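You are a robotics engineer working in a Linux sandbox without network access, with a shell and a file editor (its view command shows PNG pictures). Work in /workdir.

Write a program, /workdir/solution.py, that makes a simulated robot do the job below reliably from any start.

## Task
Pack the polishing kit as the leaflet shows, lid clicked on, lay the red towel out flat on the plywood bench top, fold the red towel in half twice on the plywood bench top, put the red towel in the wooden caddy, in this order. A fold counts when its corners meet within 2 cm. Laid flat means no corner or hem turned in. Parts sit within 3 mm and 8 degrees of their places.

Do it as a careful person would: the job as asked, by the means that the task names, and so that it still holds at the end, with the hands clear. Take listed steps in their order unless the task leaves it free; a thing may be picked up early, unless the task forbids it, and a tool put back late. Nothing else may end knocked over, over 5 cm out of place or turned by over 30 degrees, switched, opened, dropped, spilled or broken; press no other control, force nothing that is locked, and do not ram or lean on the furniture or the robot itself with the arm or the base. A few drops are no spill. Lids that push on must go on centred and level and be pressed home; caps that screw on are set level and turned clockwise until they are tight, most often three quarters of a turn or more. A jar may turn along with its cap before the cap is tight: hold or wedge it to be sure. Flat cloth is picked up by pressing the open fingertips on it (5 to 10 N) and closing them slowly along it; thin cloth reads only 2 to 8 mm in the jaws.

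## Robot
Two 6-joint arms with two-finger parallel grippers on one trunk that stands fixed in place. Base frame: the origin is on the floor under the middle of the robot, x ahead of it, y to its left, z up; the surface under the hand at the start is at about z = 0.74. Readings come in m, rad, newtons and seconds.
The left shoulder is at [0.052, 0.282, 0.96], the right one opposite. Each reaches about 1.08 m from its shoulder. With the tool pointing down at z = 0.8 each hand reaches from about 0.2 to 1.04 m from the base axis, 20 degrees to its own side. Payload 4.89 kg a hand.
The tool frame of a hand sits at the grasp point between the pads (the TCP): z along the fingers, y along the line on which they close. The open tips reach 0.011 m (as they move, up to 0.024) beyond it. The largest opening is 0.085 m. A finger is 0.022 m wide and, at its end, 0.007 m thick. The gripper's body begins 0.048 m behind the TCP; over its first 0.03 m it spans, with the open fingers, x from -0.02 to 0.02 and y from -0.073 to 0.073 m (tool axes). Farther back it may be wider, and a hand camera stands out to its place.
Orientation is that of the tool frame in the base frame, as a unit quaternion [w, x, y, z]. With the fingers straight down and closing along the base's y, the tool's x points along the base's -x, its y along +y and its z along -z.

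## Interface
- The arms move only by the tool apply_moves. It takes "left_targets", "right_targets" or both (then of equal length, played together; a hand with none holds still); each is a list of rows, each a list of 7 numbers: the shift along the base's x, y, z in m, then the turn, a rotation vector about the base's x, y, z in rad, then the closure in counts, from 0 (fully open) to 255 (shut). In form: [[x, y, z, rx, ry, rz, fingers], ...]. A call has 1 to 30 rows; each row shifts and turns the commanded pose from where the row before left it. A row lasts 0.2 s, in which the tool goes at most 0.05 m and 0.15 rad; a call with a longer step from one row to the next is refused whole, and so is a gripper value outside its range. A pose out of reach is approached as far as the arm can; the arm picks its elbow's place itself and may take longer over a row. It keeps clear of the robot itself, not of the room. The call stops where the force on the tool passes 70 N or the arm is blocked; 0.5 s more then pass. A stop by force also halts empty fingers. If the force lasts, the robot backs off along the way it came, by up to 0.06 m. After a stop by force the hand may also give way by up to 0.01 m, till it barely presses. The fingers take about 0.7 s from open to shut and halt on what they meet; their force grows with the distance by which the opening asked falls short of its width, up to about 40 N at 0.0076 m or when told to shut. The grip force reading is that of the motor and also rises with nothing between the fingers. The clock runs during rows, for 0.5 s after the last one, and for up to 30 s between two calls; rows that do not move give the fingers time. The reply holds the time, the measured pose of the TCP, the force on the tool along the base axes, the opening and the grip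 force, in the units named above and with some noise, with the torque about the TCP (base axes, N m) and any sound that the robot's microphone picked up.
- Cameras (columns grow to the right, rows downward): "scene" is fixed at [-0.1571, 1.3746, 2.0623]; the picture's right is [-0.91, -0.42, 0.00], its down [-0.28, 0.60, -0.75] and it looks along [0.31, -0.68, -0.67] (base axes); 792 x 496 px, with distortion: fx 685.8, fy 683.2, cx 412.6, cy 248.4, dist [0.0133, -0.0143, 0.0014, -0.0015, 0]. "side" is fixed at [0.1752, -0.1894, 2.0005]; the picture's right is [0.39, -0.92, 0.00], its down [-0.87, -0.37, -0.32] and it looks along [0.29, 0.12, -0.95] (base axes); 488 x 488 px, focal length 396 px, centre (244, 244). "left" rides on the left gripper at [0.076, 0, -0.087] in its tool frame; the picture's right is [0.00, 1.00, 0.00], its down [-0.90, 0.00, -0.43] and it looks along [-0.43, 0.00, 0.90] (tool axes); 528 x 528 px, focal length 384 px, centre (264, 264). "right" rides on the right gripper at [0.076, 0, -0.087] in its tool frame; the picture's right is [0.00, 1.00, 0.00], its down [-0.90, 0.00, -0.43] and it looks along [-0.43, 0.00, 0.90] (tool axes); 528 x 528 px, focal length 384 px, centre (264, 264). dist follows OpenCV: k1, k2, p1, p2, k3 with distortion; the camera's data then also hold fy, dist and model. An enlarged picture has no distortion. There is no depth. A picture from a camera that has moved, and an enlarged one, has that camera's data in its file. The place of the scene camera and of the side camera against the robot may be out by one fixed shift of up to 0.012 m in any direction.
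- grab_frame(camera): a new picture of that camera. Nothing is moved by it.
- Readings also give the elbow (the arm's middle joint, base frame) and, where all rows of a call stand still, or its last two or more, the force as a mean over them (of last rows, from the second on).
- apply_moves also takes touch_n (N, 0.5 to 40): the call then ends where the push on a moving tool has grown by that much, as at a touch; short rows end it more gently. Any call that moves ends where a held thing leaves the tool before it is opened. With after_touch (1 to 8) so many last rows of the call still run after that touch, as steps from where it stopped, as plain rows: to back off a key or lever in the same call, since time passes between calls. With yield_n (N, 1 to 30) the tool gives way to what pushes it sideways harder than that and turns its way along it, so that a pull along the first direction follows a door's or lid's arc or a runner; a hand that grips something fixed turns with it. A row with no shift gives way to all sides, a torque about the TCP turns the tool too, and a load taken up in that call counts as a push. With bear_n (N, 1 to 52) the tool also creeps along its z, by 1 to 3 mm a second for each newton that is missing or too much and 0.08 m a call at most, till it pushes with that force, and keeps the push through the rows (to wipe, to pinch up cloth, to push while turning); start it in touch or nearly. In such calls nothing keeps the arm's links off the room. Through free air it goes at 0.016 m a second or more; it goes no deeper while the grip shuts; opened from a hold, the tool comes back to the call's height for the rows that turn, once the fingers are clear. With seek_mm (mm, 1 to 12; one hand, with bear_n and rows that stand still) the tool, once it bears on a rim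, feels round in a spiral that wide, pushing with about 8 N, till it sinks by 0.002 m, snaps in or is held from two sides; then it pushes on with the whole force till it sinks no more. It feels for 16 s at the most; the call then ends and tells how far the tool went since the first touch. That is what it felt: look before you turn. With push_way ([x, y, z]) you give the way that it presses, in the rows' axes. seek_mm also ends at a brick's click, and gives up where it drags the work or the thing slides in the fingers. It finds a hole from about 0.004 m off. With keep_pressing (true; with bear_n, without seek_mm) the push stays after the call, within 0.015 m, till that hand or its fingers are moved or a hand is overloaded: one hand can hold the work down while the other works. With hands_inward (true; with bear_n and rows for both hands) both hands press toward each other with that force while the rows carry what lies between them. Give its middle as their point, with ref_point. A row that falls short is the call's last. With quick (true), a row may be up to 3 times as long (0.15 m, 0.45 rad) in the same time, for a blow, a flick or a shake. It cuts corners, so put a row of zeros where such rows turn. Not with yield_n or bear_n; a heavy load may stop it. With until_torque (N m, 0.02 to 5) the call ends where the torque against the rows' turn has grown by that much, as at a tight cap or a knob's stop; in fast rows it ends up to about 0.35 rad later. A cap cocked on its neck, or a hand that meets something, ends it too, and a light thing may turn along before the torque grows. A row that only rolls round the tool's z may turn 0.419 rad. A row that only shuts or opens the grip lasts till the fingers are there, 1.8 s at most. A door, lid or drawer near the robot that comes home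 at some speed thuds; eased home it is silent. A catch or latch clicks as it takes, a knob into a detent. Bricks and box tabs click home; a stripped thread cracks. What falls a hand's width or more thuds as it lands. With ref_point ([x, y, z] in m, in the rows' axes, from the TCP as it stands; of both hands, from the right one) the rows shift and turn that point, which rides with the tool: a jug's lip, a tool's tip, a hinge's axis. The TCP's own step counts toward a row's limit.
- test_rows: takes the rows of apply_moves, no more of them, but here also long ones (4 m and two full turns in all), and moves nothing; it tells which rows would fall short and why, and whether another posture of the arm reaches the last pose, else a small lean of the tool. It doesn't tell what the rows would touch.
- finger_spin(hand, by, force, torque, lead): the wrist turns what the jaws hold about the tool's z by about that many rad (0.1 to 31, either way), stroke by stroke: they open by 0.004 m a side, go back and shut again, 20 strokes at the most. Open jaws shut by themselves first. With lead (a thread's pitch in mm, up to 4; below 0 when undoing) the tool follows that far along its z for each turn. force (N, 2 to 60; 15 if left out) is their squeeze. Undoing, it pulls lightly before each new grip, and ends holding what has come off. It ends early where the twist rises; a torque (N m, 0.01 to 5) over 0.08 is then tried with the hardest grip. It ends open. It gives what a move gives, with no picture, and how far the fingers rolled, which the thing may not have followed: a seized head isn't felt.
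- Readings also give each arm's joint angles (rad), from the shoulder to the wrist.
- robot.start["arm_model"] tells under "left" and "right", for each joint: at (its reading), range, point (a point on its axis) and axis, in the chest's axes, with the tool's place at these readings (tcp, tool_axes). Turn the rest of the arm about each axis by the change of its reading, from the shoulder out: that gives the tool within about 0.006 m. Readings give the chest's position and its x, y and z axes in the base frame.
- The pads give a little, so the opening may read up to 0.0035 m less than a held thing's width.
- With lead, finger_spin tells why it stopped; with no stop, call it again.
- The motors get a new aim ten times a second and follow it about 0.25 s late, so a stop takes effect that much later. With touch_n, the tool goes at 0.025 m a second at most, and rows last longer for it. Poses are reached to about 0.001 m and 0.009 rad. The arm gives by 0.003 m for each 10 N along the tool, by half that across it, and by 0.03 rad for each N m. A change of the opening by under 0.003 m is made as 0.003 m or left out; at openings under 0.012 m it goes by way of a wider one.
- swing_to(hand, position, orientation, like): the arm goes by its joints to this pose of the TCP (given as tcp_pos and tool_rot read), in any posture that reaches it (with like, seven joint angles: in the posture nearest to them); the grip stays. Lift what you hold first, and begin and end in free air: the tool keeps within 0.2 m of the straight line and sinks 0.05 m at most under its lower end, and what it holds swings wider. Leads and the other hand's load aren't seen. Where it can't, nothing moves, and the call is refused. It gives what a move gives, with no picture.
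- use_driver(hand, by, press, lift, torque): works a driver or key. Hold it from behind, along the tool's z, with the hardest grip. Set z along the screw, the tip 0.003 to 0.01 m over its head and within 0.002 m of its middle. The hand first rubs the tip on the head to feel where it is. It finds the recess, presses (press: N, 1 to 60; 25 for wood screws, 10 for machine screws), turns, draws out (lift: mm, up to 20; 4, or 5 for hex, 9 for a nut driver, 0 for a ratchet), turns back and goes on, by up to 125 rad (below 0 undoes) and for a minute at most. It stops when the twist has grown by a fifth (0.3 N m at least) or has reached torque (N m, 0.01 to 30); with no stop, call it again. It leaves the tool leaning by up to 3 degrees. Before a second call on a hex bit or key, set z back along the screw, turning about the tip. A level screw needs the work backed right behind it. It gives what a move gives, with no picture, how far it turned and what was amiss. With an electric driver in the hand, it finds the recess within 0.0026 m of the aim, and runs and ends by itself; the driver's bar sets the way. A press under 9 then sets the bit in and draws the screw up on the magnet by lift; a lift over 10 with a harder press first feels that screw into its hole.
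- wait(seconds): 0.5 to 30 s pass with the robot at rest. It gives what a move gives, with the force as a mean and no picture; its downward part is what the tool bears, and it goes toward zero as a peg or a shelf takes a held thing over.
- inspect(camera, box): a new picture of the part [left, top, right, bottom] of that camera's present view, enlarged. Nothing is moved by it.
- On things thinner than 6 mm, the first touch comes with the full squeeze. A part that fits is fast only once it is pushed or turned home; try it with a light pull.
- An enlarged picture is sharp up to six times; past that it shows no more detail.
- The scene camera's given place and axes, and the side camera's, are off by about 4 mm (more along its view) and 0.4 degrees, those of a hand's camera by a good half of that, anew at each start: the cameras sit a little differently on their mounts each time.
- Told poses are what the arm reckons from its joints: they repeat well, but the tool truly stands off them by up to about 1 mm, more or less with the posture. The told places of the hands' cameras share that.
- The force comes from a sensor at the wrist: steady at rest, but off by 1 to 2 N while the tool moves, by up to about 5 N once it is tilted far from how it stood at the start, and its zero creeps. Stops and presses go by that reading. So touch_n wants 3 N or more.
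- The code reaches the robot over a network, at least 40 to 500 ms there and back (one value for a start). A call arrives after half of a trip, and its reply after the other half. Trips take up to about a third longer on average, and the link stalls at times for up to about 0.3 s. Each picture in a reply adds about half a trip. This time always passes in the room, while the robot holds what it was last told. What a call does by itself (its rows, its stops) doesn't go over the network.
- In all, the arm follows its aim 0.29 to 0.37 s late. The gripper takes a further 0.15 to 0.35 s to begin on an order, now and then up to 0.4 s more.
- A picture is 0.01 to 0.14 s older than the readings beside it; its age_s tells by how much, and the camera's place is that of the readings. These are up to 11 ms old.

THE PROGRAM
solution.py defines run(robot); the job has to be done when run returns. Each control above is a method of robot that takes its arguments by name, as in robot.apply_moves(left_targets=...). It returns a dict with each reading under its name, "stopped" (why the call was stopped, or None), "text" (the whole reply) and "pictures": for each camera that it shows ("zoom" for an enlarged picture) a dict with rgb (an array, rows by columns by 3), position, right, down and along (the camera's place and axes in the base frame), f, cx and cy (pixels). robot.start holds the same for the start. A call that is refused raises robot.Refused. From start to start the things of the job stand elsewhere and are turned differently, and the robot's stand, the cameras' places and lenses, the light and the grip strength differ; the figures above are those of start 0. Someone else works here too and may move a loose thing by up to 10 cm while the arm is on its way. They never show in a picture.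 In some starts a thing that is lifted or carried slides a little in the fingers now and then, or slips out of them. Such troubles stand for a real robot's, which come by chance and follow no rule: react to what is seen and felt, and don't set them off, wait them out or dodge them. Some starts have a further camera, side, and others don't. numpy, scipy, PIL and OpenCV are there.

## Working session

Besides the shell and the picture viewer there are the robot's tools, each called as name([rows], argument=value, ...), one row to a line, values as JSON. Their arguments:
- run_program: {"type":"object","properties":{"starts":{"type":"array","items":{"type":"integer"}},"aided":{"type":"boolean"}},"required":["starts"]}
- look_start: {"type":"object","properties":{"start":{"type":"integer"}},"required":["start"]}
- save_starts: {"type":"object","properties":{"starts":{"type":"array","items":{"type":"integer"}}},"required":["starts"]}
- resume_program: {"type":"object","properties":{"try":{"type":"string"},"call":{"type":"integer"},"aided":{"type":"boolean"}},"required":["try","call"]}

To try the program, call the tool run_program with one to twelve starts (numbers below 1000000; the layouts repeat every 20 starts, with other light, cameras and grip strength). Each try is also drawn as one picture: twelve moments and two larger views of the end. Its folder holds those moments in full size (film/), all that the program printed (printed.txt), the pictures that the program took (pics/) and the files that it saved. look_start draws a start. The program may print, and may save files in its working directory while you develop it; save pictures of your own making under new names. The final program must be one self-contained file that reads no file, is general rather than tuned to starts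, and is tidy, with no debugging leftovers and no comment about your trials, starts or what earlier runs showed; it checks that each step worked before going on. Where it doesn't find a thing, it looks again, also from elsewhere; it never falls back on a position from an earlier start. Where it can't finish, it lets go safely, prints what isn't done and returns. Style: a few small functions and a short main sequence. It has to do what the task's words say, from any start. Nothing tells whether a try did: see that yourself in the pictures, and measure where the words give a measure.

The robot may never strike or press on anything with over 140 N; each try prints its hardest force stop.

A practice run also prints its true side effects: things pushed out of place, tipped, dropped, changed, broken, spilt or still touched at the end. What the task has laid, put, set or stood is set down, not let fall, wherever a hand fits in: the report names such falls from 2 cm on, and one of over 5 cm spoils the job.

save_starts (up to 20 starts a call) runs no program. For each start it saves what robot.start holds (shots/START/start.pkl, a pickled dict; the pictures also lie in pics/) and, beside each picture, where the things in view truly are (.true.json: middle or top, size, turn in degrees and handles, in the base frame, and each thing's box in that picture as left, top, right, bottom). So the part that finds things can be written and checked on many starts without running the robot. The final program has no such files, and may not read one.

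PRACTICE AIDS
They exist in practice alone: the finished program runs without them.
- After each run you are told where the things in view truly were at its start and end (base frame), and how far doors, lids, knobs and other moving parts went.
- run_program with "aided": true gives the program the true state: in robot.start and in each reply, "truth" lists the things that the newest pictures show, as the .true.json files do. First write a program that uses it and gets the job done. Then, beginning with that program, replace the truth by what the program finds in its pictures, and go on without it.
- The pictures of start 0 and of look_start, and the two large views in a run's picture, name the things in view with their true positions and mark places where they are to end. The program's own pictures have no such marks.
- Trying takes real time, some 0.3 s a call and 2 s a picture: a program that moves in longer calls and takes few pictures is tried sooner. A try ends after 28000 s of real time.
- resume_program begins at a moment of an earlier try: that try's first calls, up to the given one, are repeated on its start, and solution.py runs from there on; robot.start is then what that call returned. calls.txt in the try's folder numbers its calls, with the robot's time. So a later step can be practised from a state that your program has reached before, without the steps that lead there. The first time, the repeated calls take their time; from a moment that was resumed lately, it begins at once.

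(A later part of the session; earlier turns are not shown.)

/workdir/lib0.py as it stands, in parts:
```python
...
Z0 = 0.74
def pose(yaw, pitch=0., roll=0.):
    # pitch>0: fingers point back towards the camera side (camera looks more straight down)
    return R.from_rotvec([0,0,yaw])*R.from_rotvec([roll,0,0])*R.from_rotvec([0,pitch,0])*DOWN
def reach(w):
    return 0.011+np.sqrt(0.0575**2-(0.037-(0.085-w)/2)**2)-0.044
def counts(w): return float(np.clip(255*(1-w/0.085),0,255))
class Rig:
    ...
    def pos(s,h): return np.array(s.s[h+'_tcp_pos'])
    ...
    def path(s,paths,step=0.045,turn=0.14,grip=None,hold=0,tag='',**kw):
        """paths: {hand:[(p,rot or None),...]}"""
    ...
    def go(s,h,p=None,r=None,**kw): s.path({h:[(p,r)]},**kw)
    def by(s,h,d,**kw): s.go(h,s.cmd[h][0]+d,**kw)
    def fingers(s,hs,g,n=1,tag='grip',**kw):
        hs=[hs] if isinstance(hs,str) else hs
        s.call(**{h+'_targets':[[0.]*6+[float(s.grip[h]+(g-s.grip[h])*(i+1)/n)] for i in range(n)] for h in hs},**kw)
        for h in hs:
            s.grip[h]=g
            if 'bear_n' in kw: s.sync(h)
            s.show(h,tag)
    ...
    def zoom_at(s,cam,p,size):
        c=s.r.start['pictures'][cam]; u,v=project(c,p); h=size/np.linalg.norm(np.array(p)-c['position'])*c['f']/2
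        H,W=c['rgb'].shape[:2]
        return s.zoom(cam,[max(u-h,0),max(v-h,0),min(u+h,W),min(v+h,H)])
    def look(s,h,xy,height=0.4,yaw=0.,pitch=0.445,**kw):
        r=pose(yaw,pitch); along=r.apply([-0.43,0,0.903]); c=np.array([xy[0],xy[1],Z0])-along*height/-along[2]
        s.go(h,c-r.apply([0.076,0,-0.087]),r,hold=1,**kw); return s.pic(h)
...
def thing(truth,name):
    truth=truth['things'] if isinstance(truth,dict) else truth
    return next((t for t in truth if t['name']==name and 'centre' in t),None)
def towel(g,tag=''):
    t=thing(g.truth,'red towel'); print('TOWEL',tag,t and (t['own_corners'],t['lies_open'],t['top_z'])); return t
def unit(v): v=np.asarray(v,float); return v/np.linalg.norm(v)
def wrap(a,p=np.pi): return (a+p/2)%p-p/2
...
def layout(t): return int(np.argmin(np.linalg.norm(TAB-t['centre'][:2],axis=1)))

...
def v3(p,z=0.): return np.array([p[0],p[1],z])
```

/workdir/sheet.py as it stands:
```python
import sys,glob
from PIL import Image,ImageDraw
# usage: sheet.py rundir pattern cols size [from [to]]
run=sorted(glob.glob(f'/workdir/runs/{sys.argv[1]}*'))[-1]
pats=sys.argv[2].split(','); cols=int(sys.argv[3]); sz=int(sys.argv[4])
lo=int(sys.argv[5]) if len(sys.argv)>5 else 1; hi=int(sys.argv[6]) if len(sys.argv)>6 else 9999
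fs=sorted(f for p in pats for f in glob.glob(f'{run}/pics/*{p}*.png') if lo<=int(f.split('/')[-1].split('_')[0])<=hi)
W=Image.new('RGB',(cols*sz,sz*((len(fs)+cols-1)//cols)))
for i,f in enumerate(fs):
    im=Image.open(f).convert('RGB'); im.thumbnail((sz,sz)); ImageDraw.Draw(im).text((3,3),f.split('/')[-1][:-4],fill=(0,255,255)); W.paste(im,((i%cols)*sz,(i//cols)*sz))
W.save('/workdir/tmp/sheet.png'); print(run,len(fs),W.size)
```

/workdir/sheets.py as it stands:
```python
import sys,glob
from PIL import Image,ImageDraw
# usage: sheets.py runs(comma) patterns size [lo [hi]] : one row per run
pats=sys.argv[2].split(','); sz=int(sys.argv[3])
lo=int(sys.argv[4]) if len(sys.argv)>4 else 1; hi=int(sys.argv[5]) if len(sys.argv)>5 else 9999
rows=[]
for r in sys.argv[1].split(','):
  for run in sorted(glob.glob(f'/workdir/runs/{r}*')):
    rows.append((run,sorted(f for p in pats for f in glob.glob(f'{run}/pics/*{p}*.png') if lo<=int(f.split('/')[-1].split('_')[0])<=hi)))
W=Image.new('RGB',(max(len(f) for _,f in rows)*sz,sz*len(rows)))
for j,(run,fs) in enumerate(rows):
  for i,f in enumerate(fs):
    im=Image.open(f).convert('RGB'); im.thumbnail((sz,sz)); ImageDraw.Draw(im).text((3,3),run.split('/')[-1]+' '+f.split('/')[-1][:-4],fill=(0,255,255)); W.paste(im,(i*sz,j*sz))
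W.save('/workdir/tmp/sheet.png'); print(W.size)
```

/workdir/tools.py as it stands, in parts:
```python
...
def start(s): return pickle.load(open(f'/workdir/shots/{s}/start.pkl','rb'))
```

run_program(starts=[1,2,7,8], aided=true)

```text
start 1: the program ran to its end; ended at 17 s after 8 calls; force stops 0; side effects: shop towel is still touched; picture: runs/004_start1/film.png
truly, at the start (base frame, m): wooden caddy middle [0.749, -0.358, 0.755], turned -2.0 degrees; wax tin middle [0.777, -0.127, 0.755], turned -88.0 degrees; round waxing brush middle [0.739, -0.043, 0.776], turned 24.0 degrees; phial of polish middle [0.561, -0.261, 0.776], turned -47.0 degrees; carnauba stick middle [0.521, -0.15, 0.765], turned 50.0 degrees; tin lid middle [0.668, -0.132, 0.745], turned -139.0 degrees; red towel middle [0.634, 0.195, 0.744], its own corners [[0.594, 0.167, 0.742], [0.493, 0.013, 0.741], [0.634, 0.237, 0.742], [0.787, 0.369, 0.741]], 68% lying open; plywood bench top top [0.79, -0.035, 0.74], turned -90.0 degrees; wooden caddy top [0.748, -0.395, 0.745], turned -2.0 degrees
truly, at the end (base frame, m): wooden caddy middle [0.749, -0.358, 0.755], turned -2.0 degrees; wax tin middle [0.777, -0.127, 0.755], turned -88.0 degrees; round waxing brush middle [0.739, -0.043, 0.776], turned 24.0 degrees; phial of polish middle [0.561, -0.261, 0.776], turned -47.0 degrees; carnauba stick middle [0.521, -0.15, 0.765], turned 50.0 degrees; tin lid middle [0.668, -0.132, 0.745], turned -139.0 degrees; red towel middle [0.634, 0.196, 0.747], its own corners [[0.597, 0.169, 0.742], [0.5, 0.016, 0.741], [0.642, 0.24, 0.791], [0.781, 0.363, 0.741]], 64% lying open; plywood bench top top [0.79, -0.035, 0.74], turned -90.0 degrees; wooden caddy top [0.748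, -0.395, 0.745], turned -2.0 degrees
[2] touch l p=[0.6653 0.2042 0.7664] F=[-0.6, 0.0, 1.6] w=0.0255
[3] grip l p=[0.6655 0.2039 0.7665] F=[0.0, 0.2, 4.9] w=0.0028
TOWEL  ([[0.598, 0.169, 0.742], [0.499, 0.017, 0.741], [0.641, 0.237, 0.757], [0.78, 0.361, 0.741]], 0.65, 0.762)
TOWEL  ([[0.597, 0.169, 0.742], [0.5, 0.016, 0.741], [0.642, 0.24, 0.791], [0.781, 0.363, 0.741]], 0.64, 0.792)

start 2: the program ran to its end; ended at 12 s after 8 calls; force stops 0; side effects: shop towel is still touched; picture: runs/004_start2/film.png
truly, at the start (base frame, m): wooden caddy middle [0.619, -0.336, 0.755], turned 6.0 degrees; wax tin middle [0.819, 0.042, 0.755], turned 124.0 degrees; round waxing brush middle [0.794, -0.154, 0.776], turned 0.0 degrees; phial of polish middle [0.518, -0.114, 0.776], turned -86.0 degrees; carnauba stick middle [0.698, 0.013, 0.765], turned -165.0 degrees; tin lid middle [0.837, -0.061, 0.745], turned -80.0 degrees; red towel middle [0.689, 0.226, 0.744], its own corners [[0.65, 0.197, 0.742], [0.552, 0.041, 0.741], [0.688, 0.268, 0.742], [0.838, 0.403, 0.741]], 68% lying open; plywood bench top top [0.79, 0.015, 0.74], turned -90.0 degrees; wooden caddy top [0.623, -0.373, 0.745], turned 6.0 degrees
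truly, at the end (base frame, m): wooden caddy middle [0.619, -0.336, 0.755], turned 6.0 degrees; wax tin middle [0.819, 0.042, 0.755], turned 124.0 degrees; round waxing brush middle [0.794, -0.154, 0.776], turned 0.0 degrees; phial of polish middle [0.518, -0.114, 0.776], turned -86.0 degrees; carnauba stick middle [0.698, 0.013, 0.765], turned -165.0 degrees; tin lid middle [0.837, -0.061, 0.745], turned -80.0 degrees; red towel middle [0.688, 0.227, 0.747], its own corners [[0.65, 0.197, 0.742], [0.554, 0.042, 0.741], [0.694, 0.269, 0.793], [0.836, 0.401, 0.741]], 65% lying open; plywood bench top top [0.79, 0.015, 0.74], turned -90.0 degrees; wooden caddy top [0.623, -0.373, 0.745], turned 6.0 degrees; leaflet middle [1.008, -0.115, 0.873], turned -94.0 degrees
[2] touch l p=[0.7201 0.2363 0.7661] F=[0.0, 0.1, 1.2] w=0.0245
[3] grip l p=[0.7202 0.2361 0.7665] F=[0.4, 0.4, 0.9] w=0.0021
TOWEL  ([[0.651, 0.197, 0.742], [0.554, 0.042, 0.741], [0.694, 0.268, 0.755], [0.835, 0.401, 0.741]], 0.66, 0.764)
TOWEL  ([[0.65, 0.197, 0.742], [0.554, 0.042, 0.741], [0.694, 0.269, 0.793], [0.836, 0.401, 0.741]], 0.65, 0.793)

start 7: the program ran to its end; ended at 11 s after 10 calls; force stops 0; side effects: none; picture: runs/004_start7/film.png
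truly, at the start (base frame, m): wooden caddy middle [0.691, -0.268, 0.755], turned -91.0 degrees; wax tin middle [0.771, -0.011, 0.755], turned 172.0 degrees; round waxing brush middle [0.864, -0.079, 0.776], turned -67.0 degrees; phial of polish middle [0.599, -0.038, 0.776], turned 176.0 degrees; carnauba stick middle [0.666, -0.061, 0.765], turned 42.0 degrees; tin lid middle [0.766, -0.098, 0.745], turned 88.0 degrees; red towel middle [0.695, 0.205, 0.744], its own corners [[0.652, 0.18, 0.742], [0.539, 0.035, 0.741], [0.698, 0.247, 0.742], [0.861, 0.366, 0.741]], 68% lying open; plywood bench top top [0.84, 0.015, 0.74], turned -90.0 degrees; wooden caddy top [0.655, -0.268, 0.745], turned -91.0 degrees
truly, at the end (base frame, m): wooden caddy middle [0.691, -0.268, 0.755], turned -91.0 degrees; wax tin middle [0.771, -0.011, 0.755], turned 172.0 degrees; round waxing brush middle [0.864, -0.079, 0.776], turned -67.0 degrees; phial of polish middle [0.599, -0.038, 0.776], turned 176.0 degrees; carnauba stick middle [0.666, -0.061, 0.765], turned 42.0 degrees; tin lid middle [0.766, -0.098, 0.745], turned 88.0 degrees; red towel middle [0.695, 0.205, 0.744], its own corners [[0.652, 0.18, 0.742], [0.539, 0.035, 0.741], [0.698, 0.247, 0.742], [0.861, 0.366, 0.741]], 68% lying open; plywood bench top top [0.84, 0.015, 0.74], turned -90.0 degrees; wooden caddy top [0.655, -0.268, 0.745], turned -91.0 degrees; leaflet middle [1.058, -0.077, 0.873], turned -92.0 degrees
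TOWEL  ([[0.652, 0.18, 0.742], [0.539, 0.035, 0.741], [0.698, 0.247, 0.742], [0.861, 0.365, 0.741]], 0.68, 0.765)
[5] grip l p=[0.7453 0.1885 0.7692] F=[0.1, 0.1, 0.1] w=0.0
TOWEL  ([[0.652, 0.18, 0.742], [0.539, 0.035, 0.741], [0.698, 0.247, 0.742], [0.861, 0.366, 0.741]], 0.68, 0.765)
TOWEL  ([[0.652, 0.18, 0.742], [0.539, 0.035, 0.741], [0.698, 0.247, 0.742], [0.861, 0.366, 0.741]], 0.68, 0.765)

start 8: the program ran to its end; ended at 11 s after 8 calls; force stops 0; side effects: none; picture: runs/004_start8/film.png
truly, at the start (base frame, m): wooden caddy middle [0.721, -0.292, 0.755], turned 104.0 degrees; wax tin middle [0.878, -0.03, 0.755], turned -172.0 degrees; round waxing brush middle [0.534, -0.042, 0.776], turned -161.0 degrees; phial of polish middle [0.717, 0.006, 0.776], turned 72.0 degrees; carnauba stick middle [0.634, -0.023, 0.765], turned -69.0 degrees; tin lid middle [0.731, -0.092, 0.745], turned 98.0 degrees; red towel middle [0.719, 0.257, 0.744], its own corners [[0.676, 0.234, 0.742], [0.555, 0.095, 0.741], [0.725, 0.299, 0.742], [0.893, 0.409, 0.741]], 67% lying open; plywood bench top top [0.84, 0.015, 0.74], turned -90.0 degrees; wooden caddy top [0.757, -0.283, 0.745], turned 104.0 degrees
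truly, at the end (base frame, m): wooden caddy middle [0.721, -0.292, 0.755], turned 104.0 degrees; wax tin middle [0.878, -0.03, 0.755], turned -172.0 degrees; round waxing brush middle [0.534, -0.042, 0.776], turned -161.0 degrees; phial of polish middle [0.717, 0.006, 0.776], turned 72.0 degrees; carnauba stick middle [0.634, -0.023, 0.765], turned -69.0 degrees; tin lid middle [0.731, -0.092, 0.745], turned 98.0 degrees; red towel middle [0.737, 0.233, 0.744], its own corners [[0.692, 0.215, 0.742], [0.555, 0.096, 0.741], [0.749, 0.269, 0.742], [0.92, 0.369, 0.741]], 67% lying open; plywood bench top top [0.84, 0.015, 0.74], turned -90.0 degrees; wooden caddy top [0.757, -0.283, 0.745], turned 104.0 degrees; leaflet middle [1.041, -0.075, 0.873], turned -95.0 degrees
[2] touch l p=[0.7366 0.283  0.7661] F=[0.6, -0.3, 1.7] w=0.0
[3] drag l p=[0.7597 0.2503 0.7663] F=[-0.4, 0.9, 1.4] w=0.0
TOWEL  ([[0.692, 0.214, 0.742], [0.555, 0.096, 0.741], [0.748, 0.266, 0.742], [0.919, 0.369, 0.741]], 0.67, 0.766)
TOWEL  ([[0.692, 0.215, 0.742], [0.555, 0.096, 0.741], [0.749, 0.269, 0.742], [0.92, 0.369, 0.741]], 0.67, 0.766)
```

```bash
cd /workdir; ls runs; python3 sheets.py 004,005,006,007 left,zoom 280
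```

```text
002_start0
003_start1
004_start1
004_start2
004_start7
004_start8
(1680, 1120)
```

View /workdir/tmp/sheet.png

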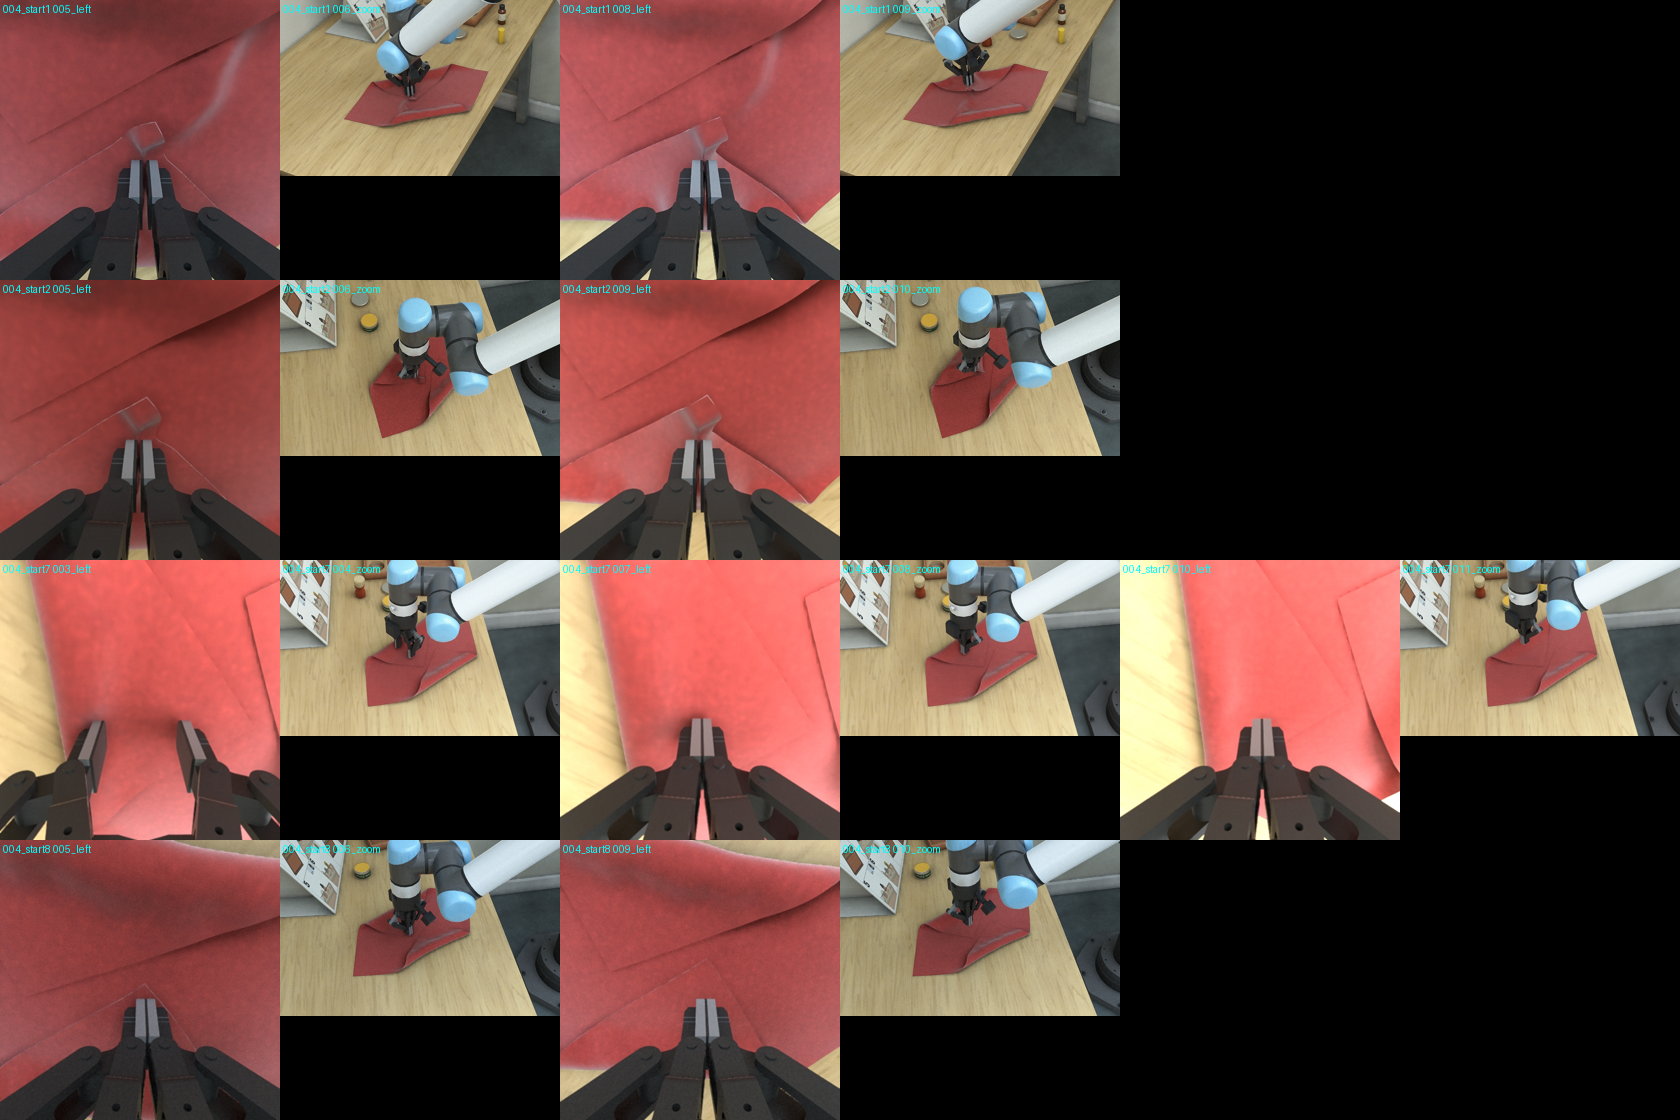

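```bash
cd /workdir
cat > exp.py <<'EOF'
def run(robot):
    g=Rig(robot); g.truth=robot.start['truth']; t=thing(g.truth,'red towel'); L=layout(t)
    oc=np.array(t['own_corners']); m=(oc[1]+oc[3])[:2]/2; d=unit((oc[3]-oc[1])[:2]); n=np.array([-d[1],d[0]])
    def snap(): g.zoom_at('scene',[*m,0.76],0.55); return towel(g)
    inset,across,tilt={1:(0.045,1,0.),2:(0.045,1,0.8),7:(0.035,0,0.),8:(0.035,0,0.7)}[L]
    for k,sg in((2,-1),(0,1)):
        oc=np.array(t['own_corners']); tip=oc[k,:2]; goal=m+sg*0.233*n; out=unit(goal-tip)
        yaw=wrap(np.arctan2(out[1],out[0])+(0 if across else np.pi/2))
        p=tip+inset*out; w=0.025
        g.go('left',[*p,0.78],pose(yaw),grip=counts(w))
        g.go('left',[*p,0.755],touch_n=3,step=0.002)
        g.fingers('left',255,n=10,bear_n=1)
        e=goal-(inset-0.0)*out; ax=np.cross([0,0,1],v3(out)); path=[]
        for s in np.linspace(0,1,9)[1:]:
            r=R.from_rotvec(ax*tilt*s)*pose(yaw)
            q=v3(p+(e-p)*(1-np.cos(np.pi*s))/2,0.742+0.05*np.sin(np.pi*s)+0.02*s)
            path.append((q-r.apply([0,0,0.024]),r))
        g.path({'left':path},step=0.015); snap()
        g.fingers('left',counts(0.04),n=3); g.by('left',v3(out*0.03,0.05),step=0.02)
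        g.look('left',m,0.45); t=towel(g)
EOF
cat lib0.py exp.py > solution.py
```

```text
(no output)
```

run_program(starts=[1,2,7,8], aided=true)

```text
start 1: the program ran to its end; ended at 88 s after 18 calls; force stops 0; side effects: none; picture: runs/005_start1/film.png
truly, at the start (base frame, m): wooden caddy middle [0.749, -0.358, 0.755], turned -2.0 degrees; wax tin middle [0.777, -0.127, 0.755], turned -88.0 degrees; round waxing brush middle [0.739, -0.043, 0.776], turned 24.0 degrees; phial of polish middle [0.561, -0.261, 0.776], turned -47.0 degrees; carnauba stick middle [0.521, -0.15, 0.765], turned 50.0 degrees; tin lid middle [0.668, -0.132, 0.745], turned -139.0 degrees; red towel middle [0.634, 0.195, 0.744], its own corners [[0.594, 0.167, 0.742], [0.493, 0.013, 0.741], [0.634, 0.237, 0.742], [0.787, 0.369, 0.741]], 68% lying open; plywood bench top top [0.79, -0.035, 0.74], turned -90.0 degrees; wooden caddy top [0.748, -0.395, 0.745], turned -2.0 degrees
truly, at the end (base frame, m): wooden caddy middle [0.749, -0.358, 0.755], turned -2.0 degrees; wax tin middle [0.777, -0.127, 0.755], turned -88.0 degrees; round waxing brush middle [0.739, -0.043, 0.776], turned 24.0 degrees; phial of polish middle [0.561, -0.261, 0.776], turned -47.0 degrees; carnauba stick middle [0.521, -0.15, 0.765], turned 50.0 degrees; tin lid middle [0.668, -0.132, 0.745], turned -139.0 degrees; red towel middle [0.607, 0.214, 0.745], its own corners [[0.5, 0.261, 0.742], [0.45, 0.061, 0.741], [0.704, 0.186, 0.762], [0.765, 0.368, 0.741]], 78% lying open; plywood bench top top [0.79, -0.035, 0.74], turned -90.0 degrees; wooden caddy top [0.748, -0.395, 0.745], turned -2.0 degrees
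[2]  l p=[0.6652 0.2041 0.7665] F=[-0.6, -0.1, 1.5] w=0.0255
[3] grip l p=[0.6653 0.2039 0.7667] F=[0.3, -0.3, 2.2] w=0.0021
TOWEL  ([[0.643, 0.129, 0.742], [0.532, -0.016, 0.741], [0.766, 0.108, 0.776], [0.845, 0.318, 0.741]], 0.72, 0.776)
[6] grip l p=[0.789  0.0756 0.7859] F=[-0.3, -0.9, 0.4] w=0.0399
TOWEL  ([[0.643, 0.129, 0.742], [0.532, -0.016, 0.741], [0.786, 0.131, 0.763], [0.845, 0.319, 0.741]], 0.74, 0.77)
[11]  l p=[0.6139 0.1632 0.7664] F=[-0.6, -0.1, 1.6] w=0.0248
[12] grip l p=[0.6138 0.1628 0.7669] F=[-0.6, -0.4, 0.7] w=0.0018
TOWEL  ([[0.518, 0.277, 0.769], [0.45, 0.061, 0.741], [0.704, 0.186, 0.761], [0.765, 0.368, 0.741]], 0.78, 0.771)
[15] grip l p=[0.4891 0.3061 0.7861] F=[-0.6, -0.5, 0.4] w=0.0395
TOWEL  ([[0.5, 0.261, 0.742], [0.45, 0.061, 0.741], [0.704, 0.186, 0.762], [0.765, 0.368, 0.741]], 0.78, 0.767)

start 2: the program ran to its end; ended at 43 s after 18 calls; force stops 0; side effects: none; picture: runs/005_start2/film.png
truly, at the start (base frame, m): wooden caddy middle [0.619, -0.336, 0.755], turned 6.0 degrees; wax tin middle [0.819, 0.042, 0.755], turned 124.0 degrees; round waxing brush middle [0.794, -0.154, 0.776], turned 0.0 degrees; phial of polish middle [0.518, -0.114, 0.776], turned -86.0 degrees; carnauba stick middle [0.698, 0.013, 0.765], turned -165.0 degrees; tin lid middle [0.837, -0.061, 0.745], turned -80.0 degrees; red towel middle [0.689, 0.226, 0.744], its own corners [[0.65, 0.197, 0.742], [0.552, 0.041, 0.741], [0.688, 0.268, 0.742], [0.838, 0.403, 0.741]], 68% lying open; plywood bench top top [0.79, 0.015, 0.74], turned -90.0 degrees; wooden caddy top [0.623, -0.373, 0.745], turned 6.0 degrees
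truly, at the end (base frame, m): wooden caddy middle [0.619, -0.336, 0.755], turned 6.0 degrees; wax tin middle [0.819, 0.042, 0.755], turned 124.0 degrees; round waxing brush middle [0.794, -0.154, 0.776], turned 0.0 degrees; phial of polish middle [0.518, -0.114, 0.776], turned -86.0 degrees; carnauba stick middle [0.698, 0.013, 0.765], turned -165.0 degrees; tin lid middle [0.837, -0.061, 0.745], turned -80.0 degrees; red towel middle [0.706, 0.212, 0.744], its own corners [[0.653, 0.193, 0.742], [0.563, 0.038, 0.741], [0.776, 0.194, 0.742], [0.844, 0.394, 0.741]], 77% lying open; plywood bench top top [0.79, 0.015, 0.74], turned -90.0 degrees; wooden caddy top [0.623, -0.373, 0.745], turned 6.0 degrees
[2]  l p=[0.7201 0.2358 0.7661] F=[-0.4, 0.3, 1.7] w=0.0245
[3] grip l p=[0.7202 0.2358 0.7663] F=[0.5, 0.7, 1.7] w=0.0024
TOWEL  ([[0.657, 0.194, 0.742], [0.564, 0.038, 0.741], [0.79, 0.174, 0.831], [0.845, 0.394, 0.741]], 0.74, 0.831)
[6] grip l p=[0.8136 0.1417 0.8209] F=[1.9, -1.2, 0.2] w=0.0403
TOWEL  ([[0.657, 0.194, 0.742], [0.563, 0.038, 0.741], [0.776, 0.194, 0.742], [0.845, 0.394, 0.741]], 0.77, 0.768)
[11]  l p=[0.5628 0.2937 0.7657] F=[-0.8, 1.1, 0.5] w=0.0252
[12] grip l p=[0.5621 0.2936 0.766 ] F=[-0.9, 0.5, 0.0] w=0.0
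TOWEL  ([[0.653, 0.193, 0.742], [0.563, 0.038, 0.741], [0.776, 0.194, 0.742], [0.844, 0.394, 0.741]], 0.77, 0.768)
[15] grip l p=[0.531  0.3445 0.7786] F=[-1.6, 1.3, -0.4] w=0.0409
TOWEL  ([[0.653, 0.193, 0.742], [0.563, 0.038, 0.741], [0.776, 0.194, 0.742], [0.844, 0.394, 0.741]], 0.77, 0.768)

start 7: the program ran to its end; ended at 46 s after 18 calls; force stops 0; side effects: none; picture: runs/005_start7/film.png
truly, at the start (base frame, m): wooden caddy middle [0.691, -0.268, 0.755], turned -91.0 degrees; wax tin middle [0.771, -0.011, 0.755], turned 172.0 degrees; round waxing brush middle [0.864, -0.079, 0.776], turned -67.0 degrees; phial of polish middle [0.599, -0.038, 0.776], turned 176.0 degrees; carnauba stick middle [0.666, -0.061, 0.765], turned 42.0 degrees; tin lid middle [0.766, -0.098, 0.745], turned 88.0 degrees; red towel middle [0.695, 0.205, 0.744], its own corners [[0.652, 0.18, 0.742], [0.539, 0.035, 0.741], [0.698, 0.247, 0.742], [0.861, 0.366, 0.741]], 68% lying open; plywood bench top top [0.84, 0.015, 0.74], turned -90.0 degrees; wooden caddy top [0.655, -0.268, 0.745], turned -91.0 degrees
truly, at the end (base frame, m): wooden caddy middle [0.691, -0.268, 0.755], turned -91.0 degrees; wax tin middle [0.771, -0.011, 0.755], turned 172.0 degrees; round waxing brush middle [0.864, -0.079, 0.776], turned -67.0 degrees; phial of polish middle [0.599, -0.038, 0.776], turned 176.0 degrees; carnauba stick middle [0.666, -0.061, 0.765], turned 42.0 degrees; tin lid middle [0.766, -0.098, 0.745], turned 88.0 degrees; red towel middle [0.696, 0.204, 0.744], its own corners [[0.652, 0.18, 0.742], [0.54, 0.037, 0.741], [0.703, 0.243, 0.742], [0.86, 0.365, 0.741]], 67% lying open; plywood bench top top [0.84, 0.015, 0.74], turned -90.0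 degrees; wooden caddy top [0.655, -0.268, 0.745], turned -91.0 degrees
[2]  l p=[0.7201 0.2194 0.7662] F=[-0.2, 0.3, 1.2] w=0.0248
[3] grip l p=[0.7196 0.2195 0.7662] F=[-0.3, 0.4, 1.7] w=0.0
TOWEL  ([[0.654, 0.179, 0.742], [0.54, 0.036, 0.741], [0.704, 0.243, 0.742], [0.86, 0.365, 0.741]], 0.67, 0.764)
[6] grip l p=[0.8454 0.0649 0.7854] F=[0.1, 0.2, 0.0] w=0.0399
TOWEL  ([[0.654, 0.179, 0.742], [0.54, 0.036, 0.741], [0.704, 0.243, 0.742], [0.86, 0.365, 0.741]], 0.67, 0.764)
[11]  l p=[0.6358 0.2074 0.7663] F=[0.3, 0.1, 1.0] w=0.0248
[12] grip l p=[0.6355 0.2072 0.7666] F=[0.1, 0.4, 1.2] w=0.0015
TOWEL  ([[0.652, 0.18, 0.742], [0.54, 0.037, 0.741], [0.703, 0.243, 0.742], [0.86, 0.365, 0.741]], 0.67, 0.764)
[15] grip l p=[0.5519 0.3338 0.7853] F=[0.0, 0.0, 0.4] w=0.0399
TOWEL  ([[0.652, 0.18, 0.742], [0.54, 0.037, 0.741], [0.703, 0.243, 0.742], [0.86, 0.365, 0.741]], 0.67, 0.764)

start 8: the program ran to its end; ended at 58 s after 18 calls; force stops 0; side effects: none; picture: runs/005_start8/film.png
truly, at the start (base frame, m): wooden caddy middle [0.721, -0.292, 0.755], turned 104.0 degrees; wax tin middle [0.878, -0.03, 0.755], turned -172.0 degrees; round waxing brush middle [0.534, -0.042, 0.776], turned -161.0 degrees; phial of polish middle [0.717, 0.006, 0.776], turned 72.0 degrees; carnauba stick middle [0.634, -0.023, 0.765], turned -69.0 degrees; tin lid middle [0.731, -0.092, 0.745], turned 98.0 degrees; red towel middle [0.719, 0.257, 0.744], its own corners [[0.676, 0.234, 0.742], [0.555, 0.095, 0.741], [0.725, 0.299, 0.742], [0.893, 0.409, 0.741]], 67% lying open; plywood bench top top [0.84, 0.015, 0.74], turned -90.0 degrees; wooden caddy top [0.757, -0.283, 0.745], turned 104.0 degrees
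truly, at the end (base frame, m): wooden caddy middle [0.721, -0.292, 0.755], turned 104.0 degrees; wax tin middle [0.878, -0.03, 0.755], turned -172.0 degrees; round waxing brush middle [0.534, -0.042, 0.776], turned -161.0 degrees; phial of polish middle [0.717, 0.006, 0.776], turned 72.0 degrees; carnauba stick middle [0.634, -0.023, 0.765], turned -69.0 degrees; tin lid middle [0.731, -0.092, 0.745], turned 98.0 degrees; red towel middle [0.719, 0.256, 0.744], its own corners [[0.67, 0.235, 0.742], [0.555, 0.096, 0.741], [0.729, 0.294, 0.742], [0.892, 0.408, 0.741]], 67% lying open; plywood bench top top [0.84, 0.015, 0.74], turned -90.0 degrees; wooden caddy top [0.757, -0.283, 0.745], turned 104.0 degrees
[2]  l p=[0.7461 0.27   0.7661] F=[-0.3, -0.1, 2.0] w=0.0252
[3] grip l p=[0.7455 0.2708 0.7662] F=[-0.1, 0.4, 1.6] w=0.0
TOWEL  ([[0.677, 0.233, 0.742], [0.555, 0.096, 0.741], [0.729, 0.294, 0.742], [0.892, 0.408, 0.741]], 0.67, 0.764)
[6] grip l p=[0.8358 0.1448 0.8196] F=[0.1, 0.7, 0.3] w=0.0399
TOWEL  ([[0.677, 0.233, 0.742], [0.555, 0.096, 0.741], [0.729, 0.294, 0.742], [0.892, 0.408, 0.741]], 0.67, 0.764)
[11]  l p=[0.6059 0.3345 0.7672] F=[0.3, 0.2, 1.1] w=0.0248
[12] grip l p=[0.6068 0.3341 0.7657] F=[0.0, 0.1, 0.0] w=0.0
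TOWEL  ([[0.67, 0.235, 0.742], [0.555, 0.096, 0.741], [0.729, 0.294, 0.742], [0.892, 0.408, 0.741]], 0.67, 0.764)
[15] grip l p=[0.5752 0.4053 0.7799] F=[0.4, -1.0, 0.4] w=0.0399
TOWEL  ([[0.67, 0.235, 0.742], [0.555, 0.096, 0.741], [0.729, 0.294, 0.742], [0.892, 0.408, 0.741]], 0.67, 0.764)
```

```bash
cd /workdir; python3 sheets.py 005 left,zoom 350
```

```text
(1400, 1400)
```

View /workdir/tmp/sheet.png

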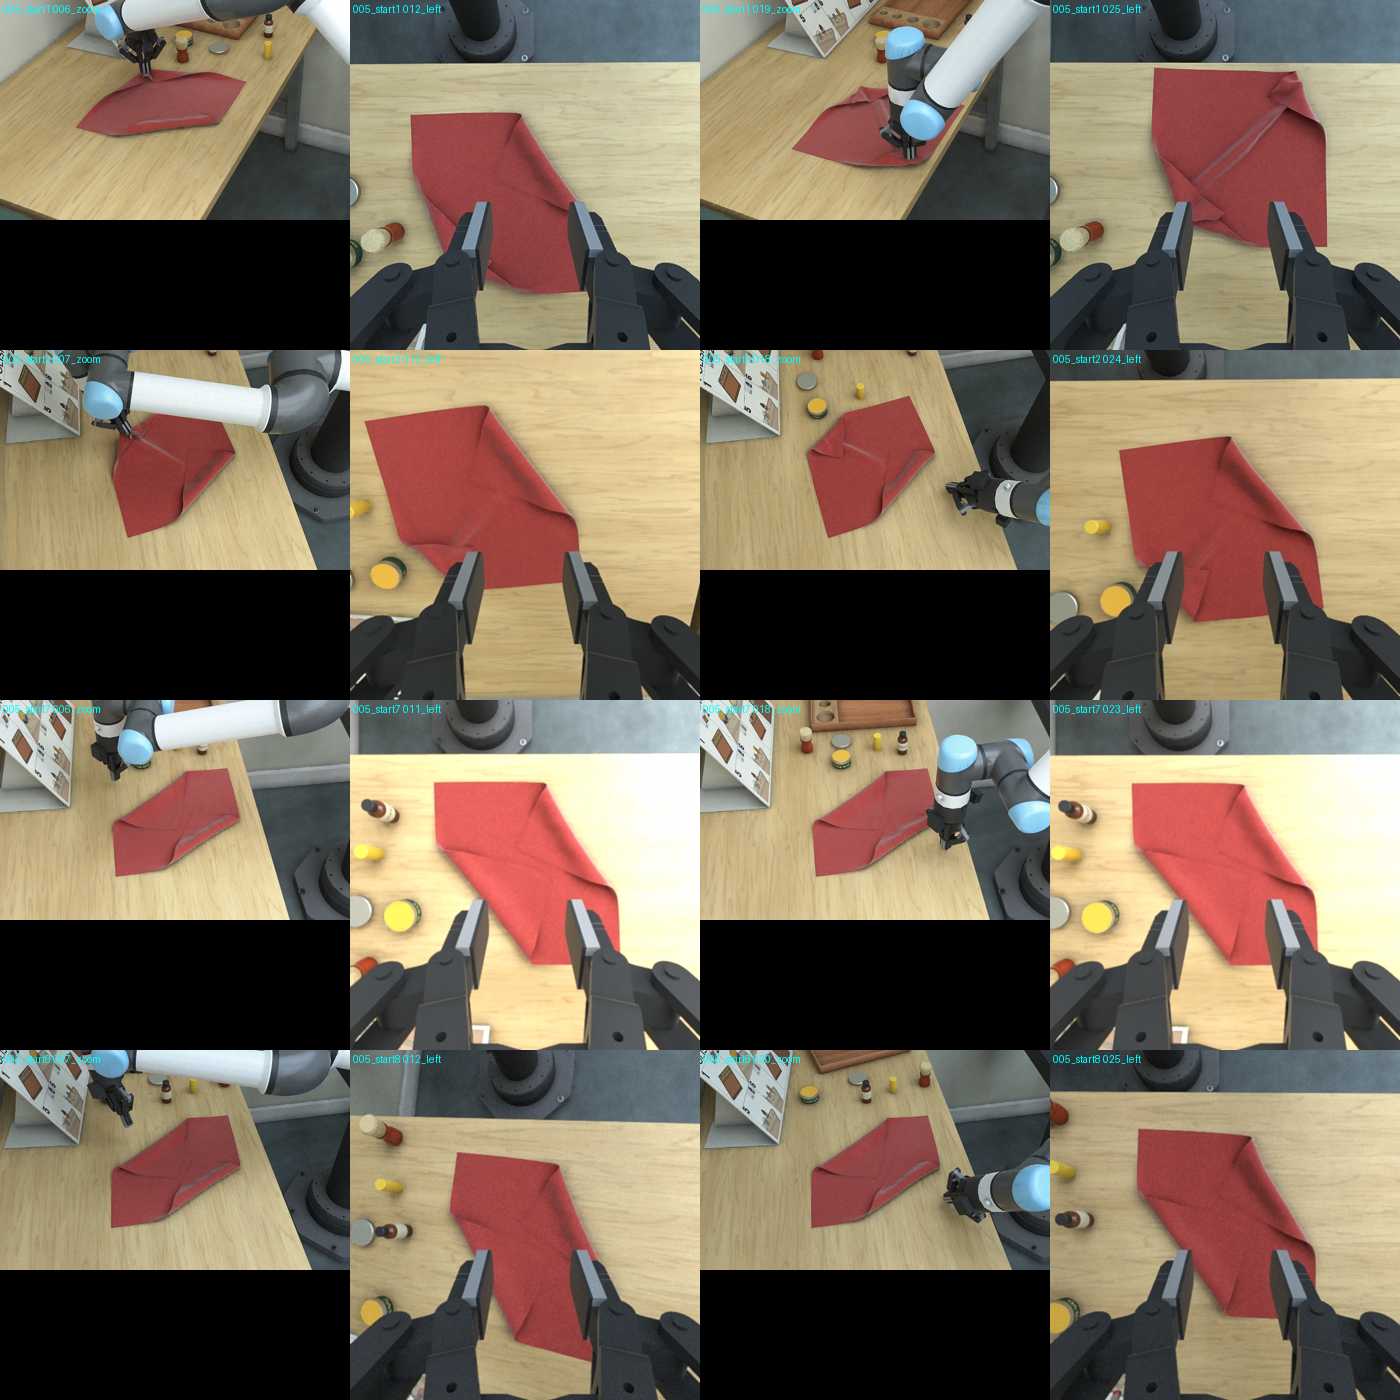

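```bash
cd /workdir
cat >> lib0.py <<'EOF'
def tipz(w=0.): return Z0+0.001+reach(w)
def yaw_for(closing,pref=0.):
    "yaw whose jaws close along this direction, nearest to pref"
    return pref+wrap(np.arctan2(closing[1],closing[0])-np.pi/2-pref)
def pinch(g,spots,w=0.03,force=6,n=8):
    g.path({h:[(v3(p,0.86),pose(y))] for h,(p,y) in spots.items()},grip=counts(w))
    g.path({h:[(v3(p,tipz(w)+0.003),None)] for h,(p,y) in spots.items()},step=0.025)
    hs=list(spots)
    g.fingers(hs,counts(w),n=4,bear_n=force,tag='')
    g.fingers(hs,255,n=n,bear_n=force,tag='')
    print('pinch',[(g.s[h+'_grip_width'],g.s[h+'_force'][2],round(g.pos(h)[2],4)) for h in hs])
def release(g,hs,w=0.035,up=0.1):
    g.fingers(hs,counts(w),n=3,tag='')
    g.path({h:[(g.cmd[h][0]+[0,0,0.03],None)] for h in hs},step=0.015)
    g.path({h:[(g.cmd[h][0]+[0,0,up],None)] for h in hs})
PARK={'left':[0.45,0.5,1.05],'right':[0.45,-0.35,1.05]}
def survey(g,m,h='left',tag=''):
    o='right' if h=='left' else 'left'
    g.go(o,PARK[o],pose(0)); g.grip[h]=0
    g.look(h,np.array(m[:2])+[0.05,0],0.5); return towel(g,tag)
EOF
cat > exp.py <<'EOF'
def run(robot):
    g=Rig(robot); g.truth=robot.start['truth']; t=thing(g.truth,'red towel'); L=layout(t)
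    oc=np.array(t['own_corners'])[:,:2]; m=(oc[1]+oc[3])/2; d=unit(oc[3]-oc[1]); n=np.array([-d[1],d[0]])
    def snap(): g.zoom_at('scene',[*m,0.78],0.6); return towel(g)
    H,side={1:(0.15,0.0),2:(0.15,0.06),7:(0.18,0.12),8:(0.13,-0.06)}[L]
    P={'left':oc[3]-0.035*d,'right':oc[1]+0.035*d}
    pinch(g,{h:(p,yaw_for(n)) for h,p in P.items()})
    g.path({h:[(v3(p,tipz()+H),None)] for h,p in P.items()},step=0.015,hold=2); snap()
    g.path({h:[(v3(p+side*n,tipz()+0.004),None)] for h,p in P.items()},step=0.015); snap()
    release(g,list(P))
    survey(g,m)
EOF
cat lib0.py exp.py > solution.py
```

```text
(no output)
```

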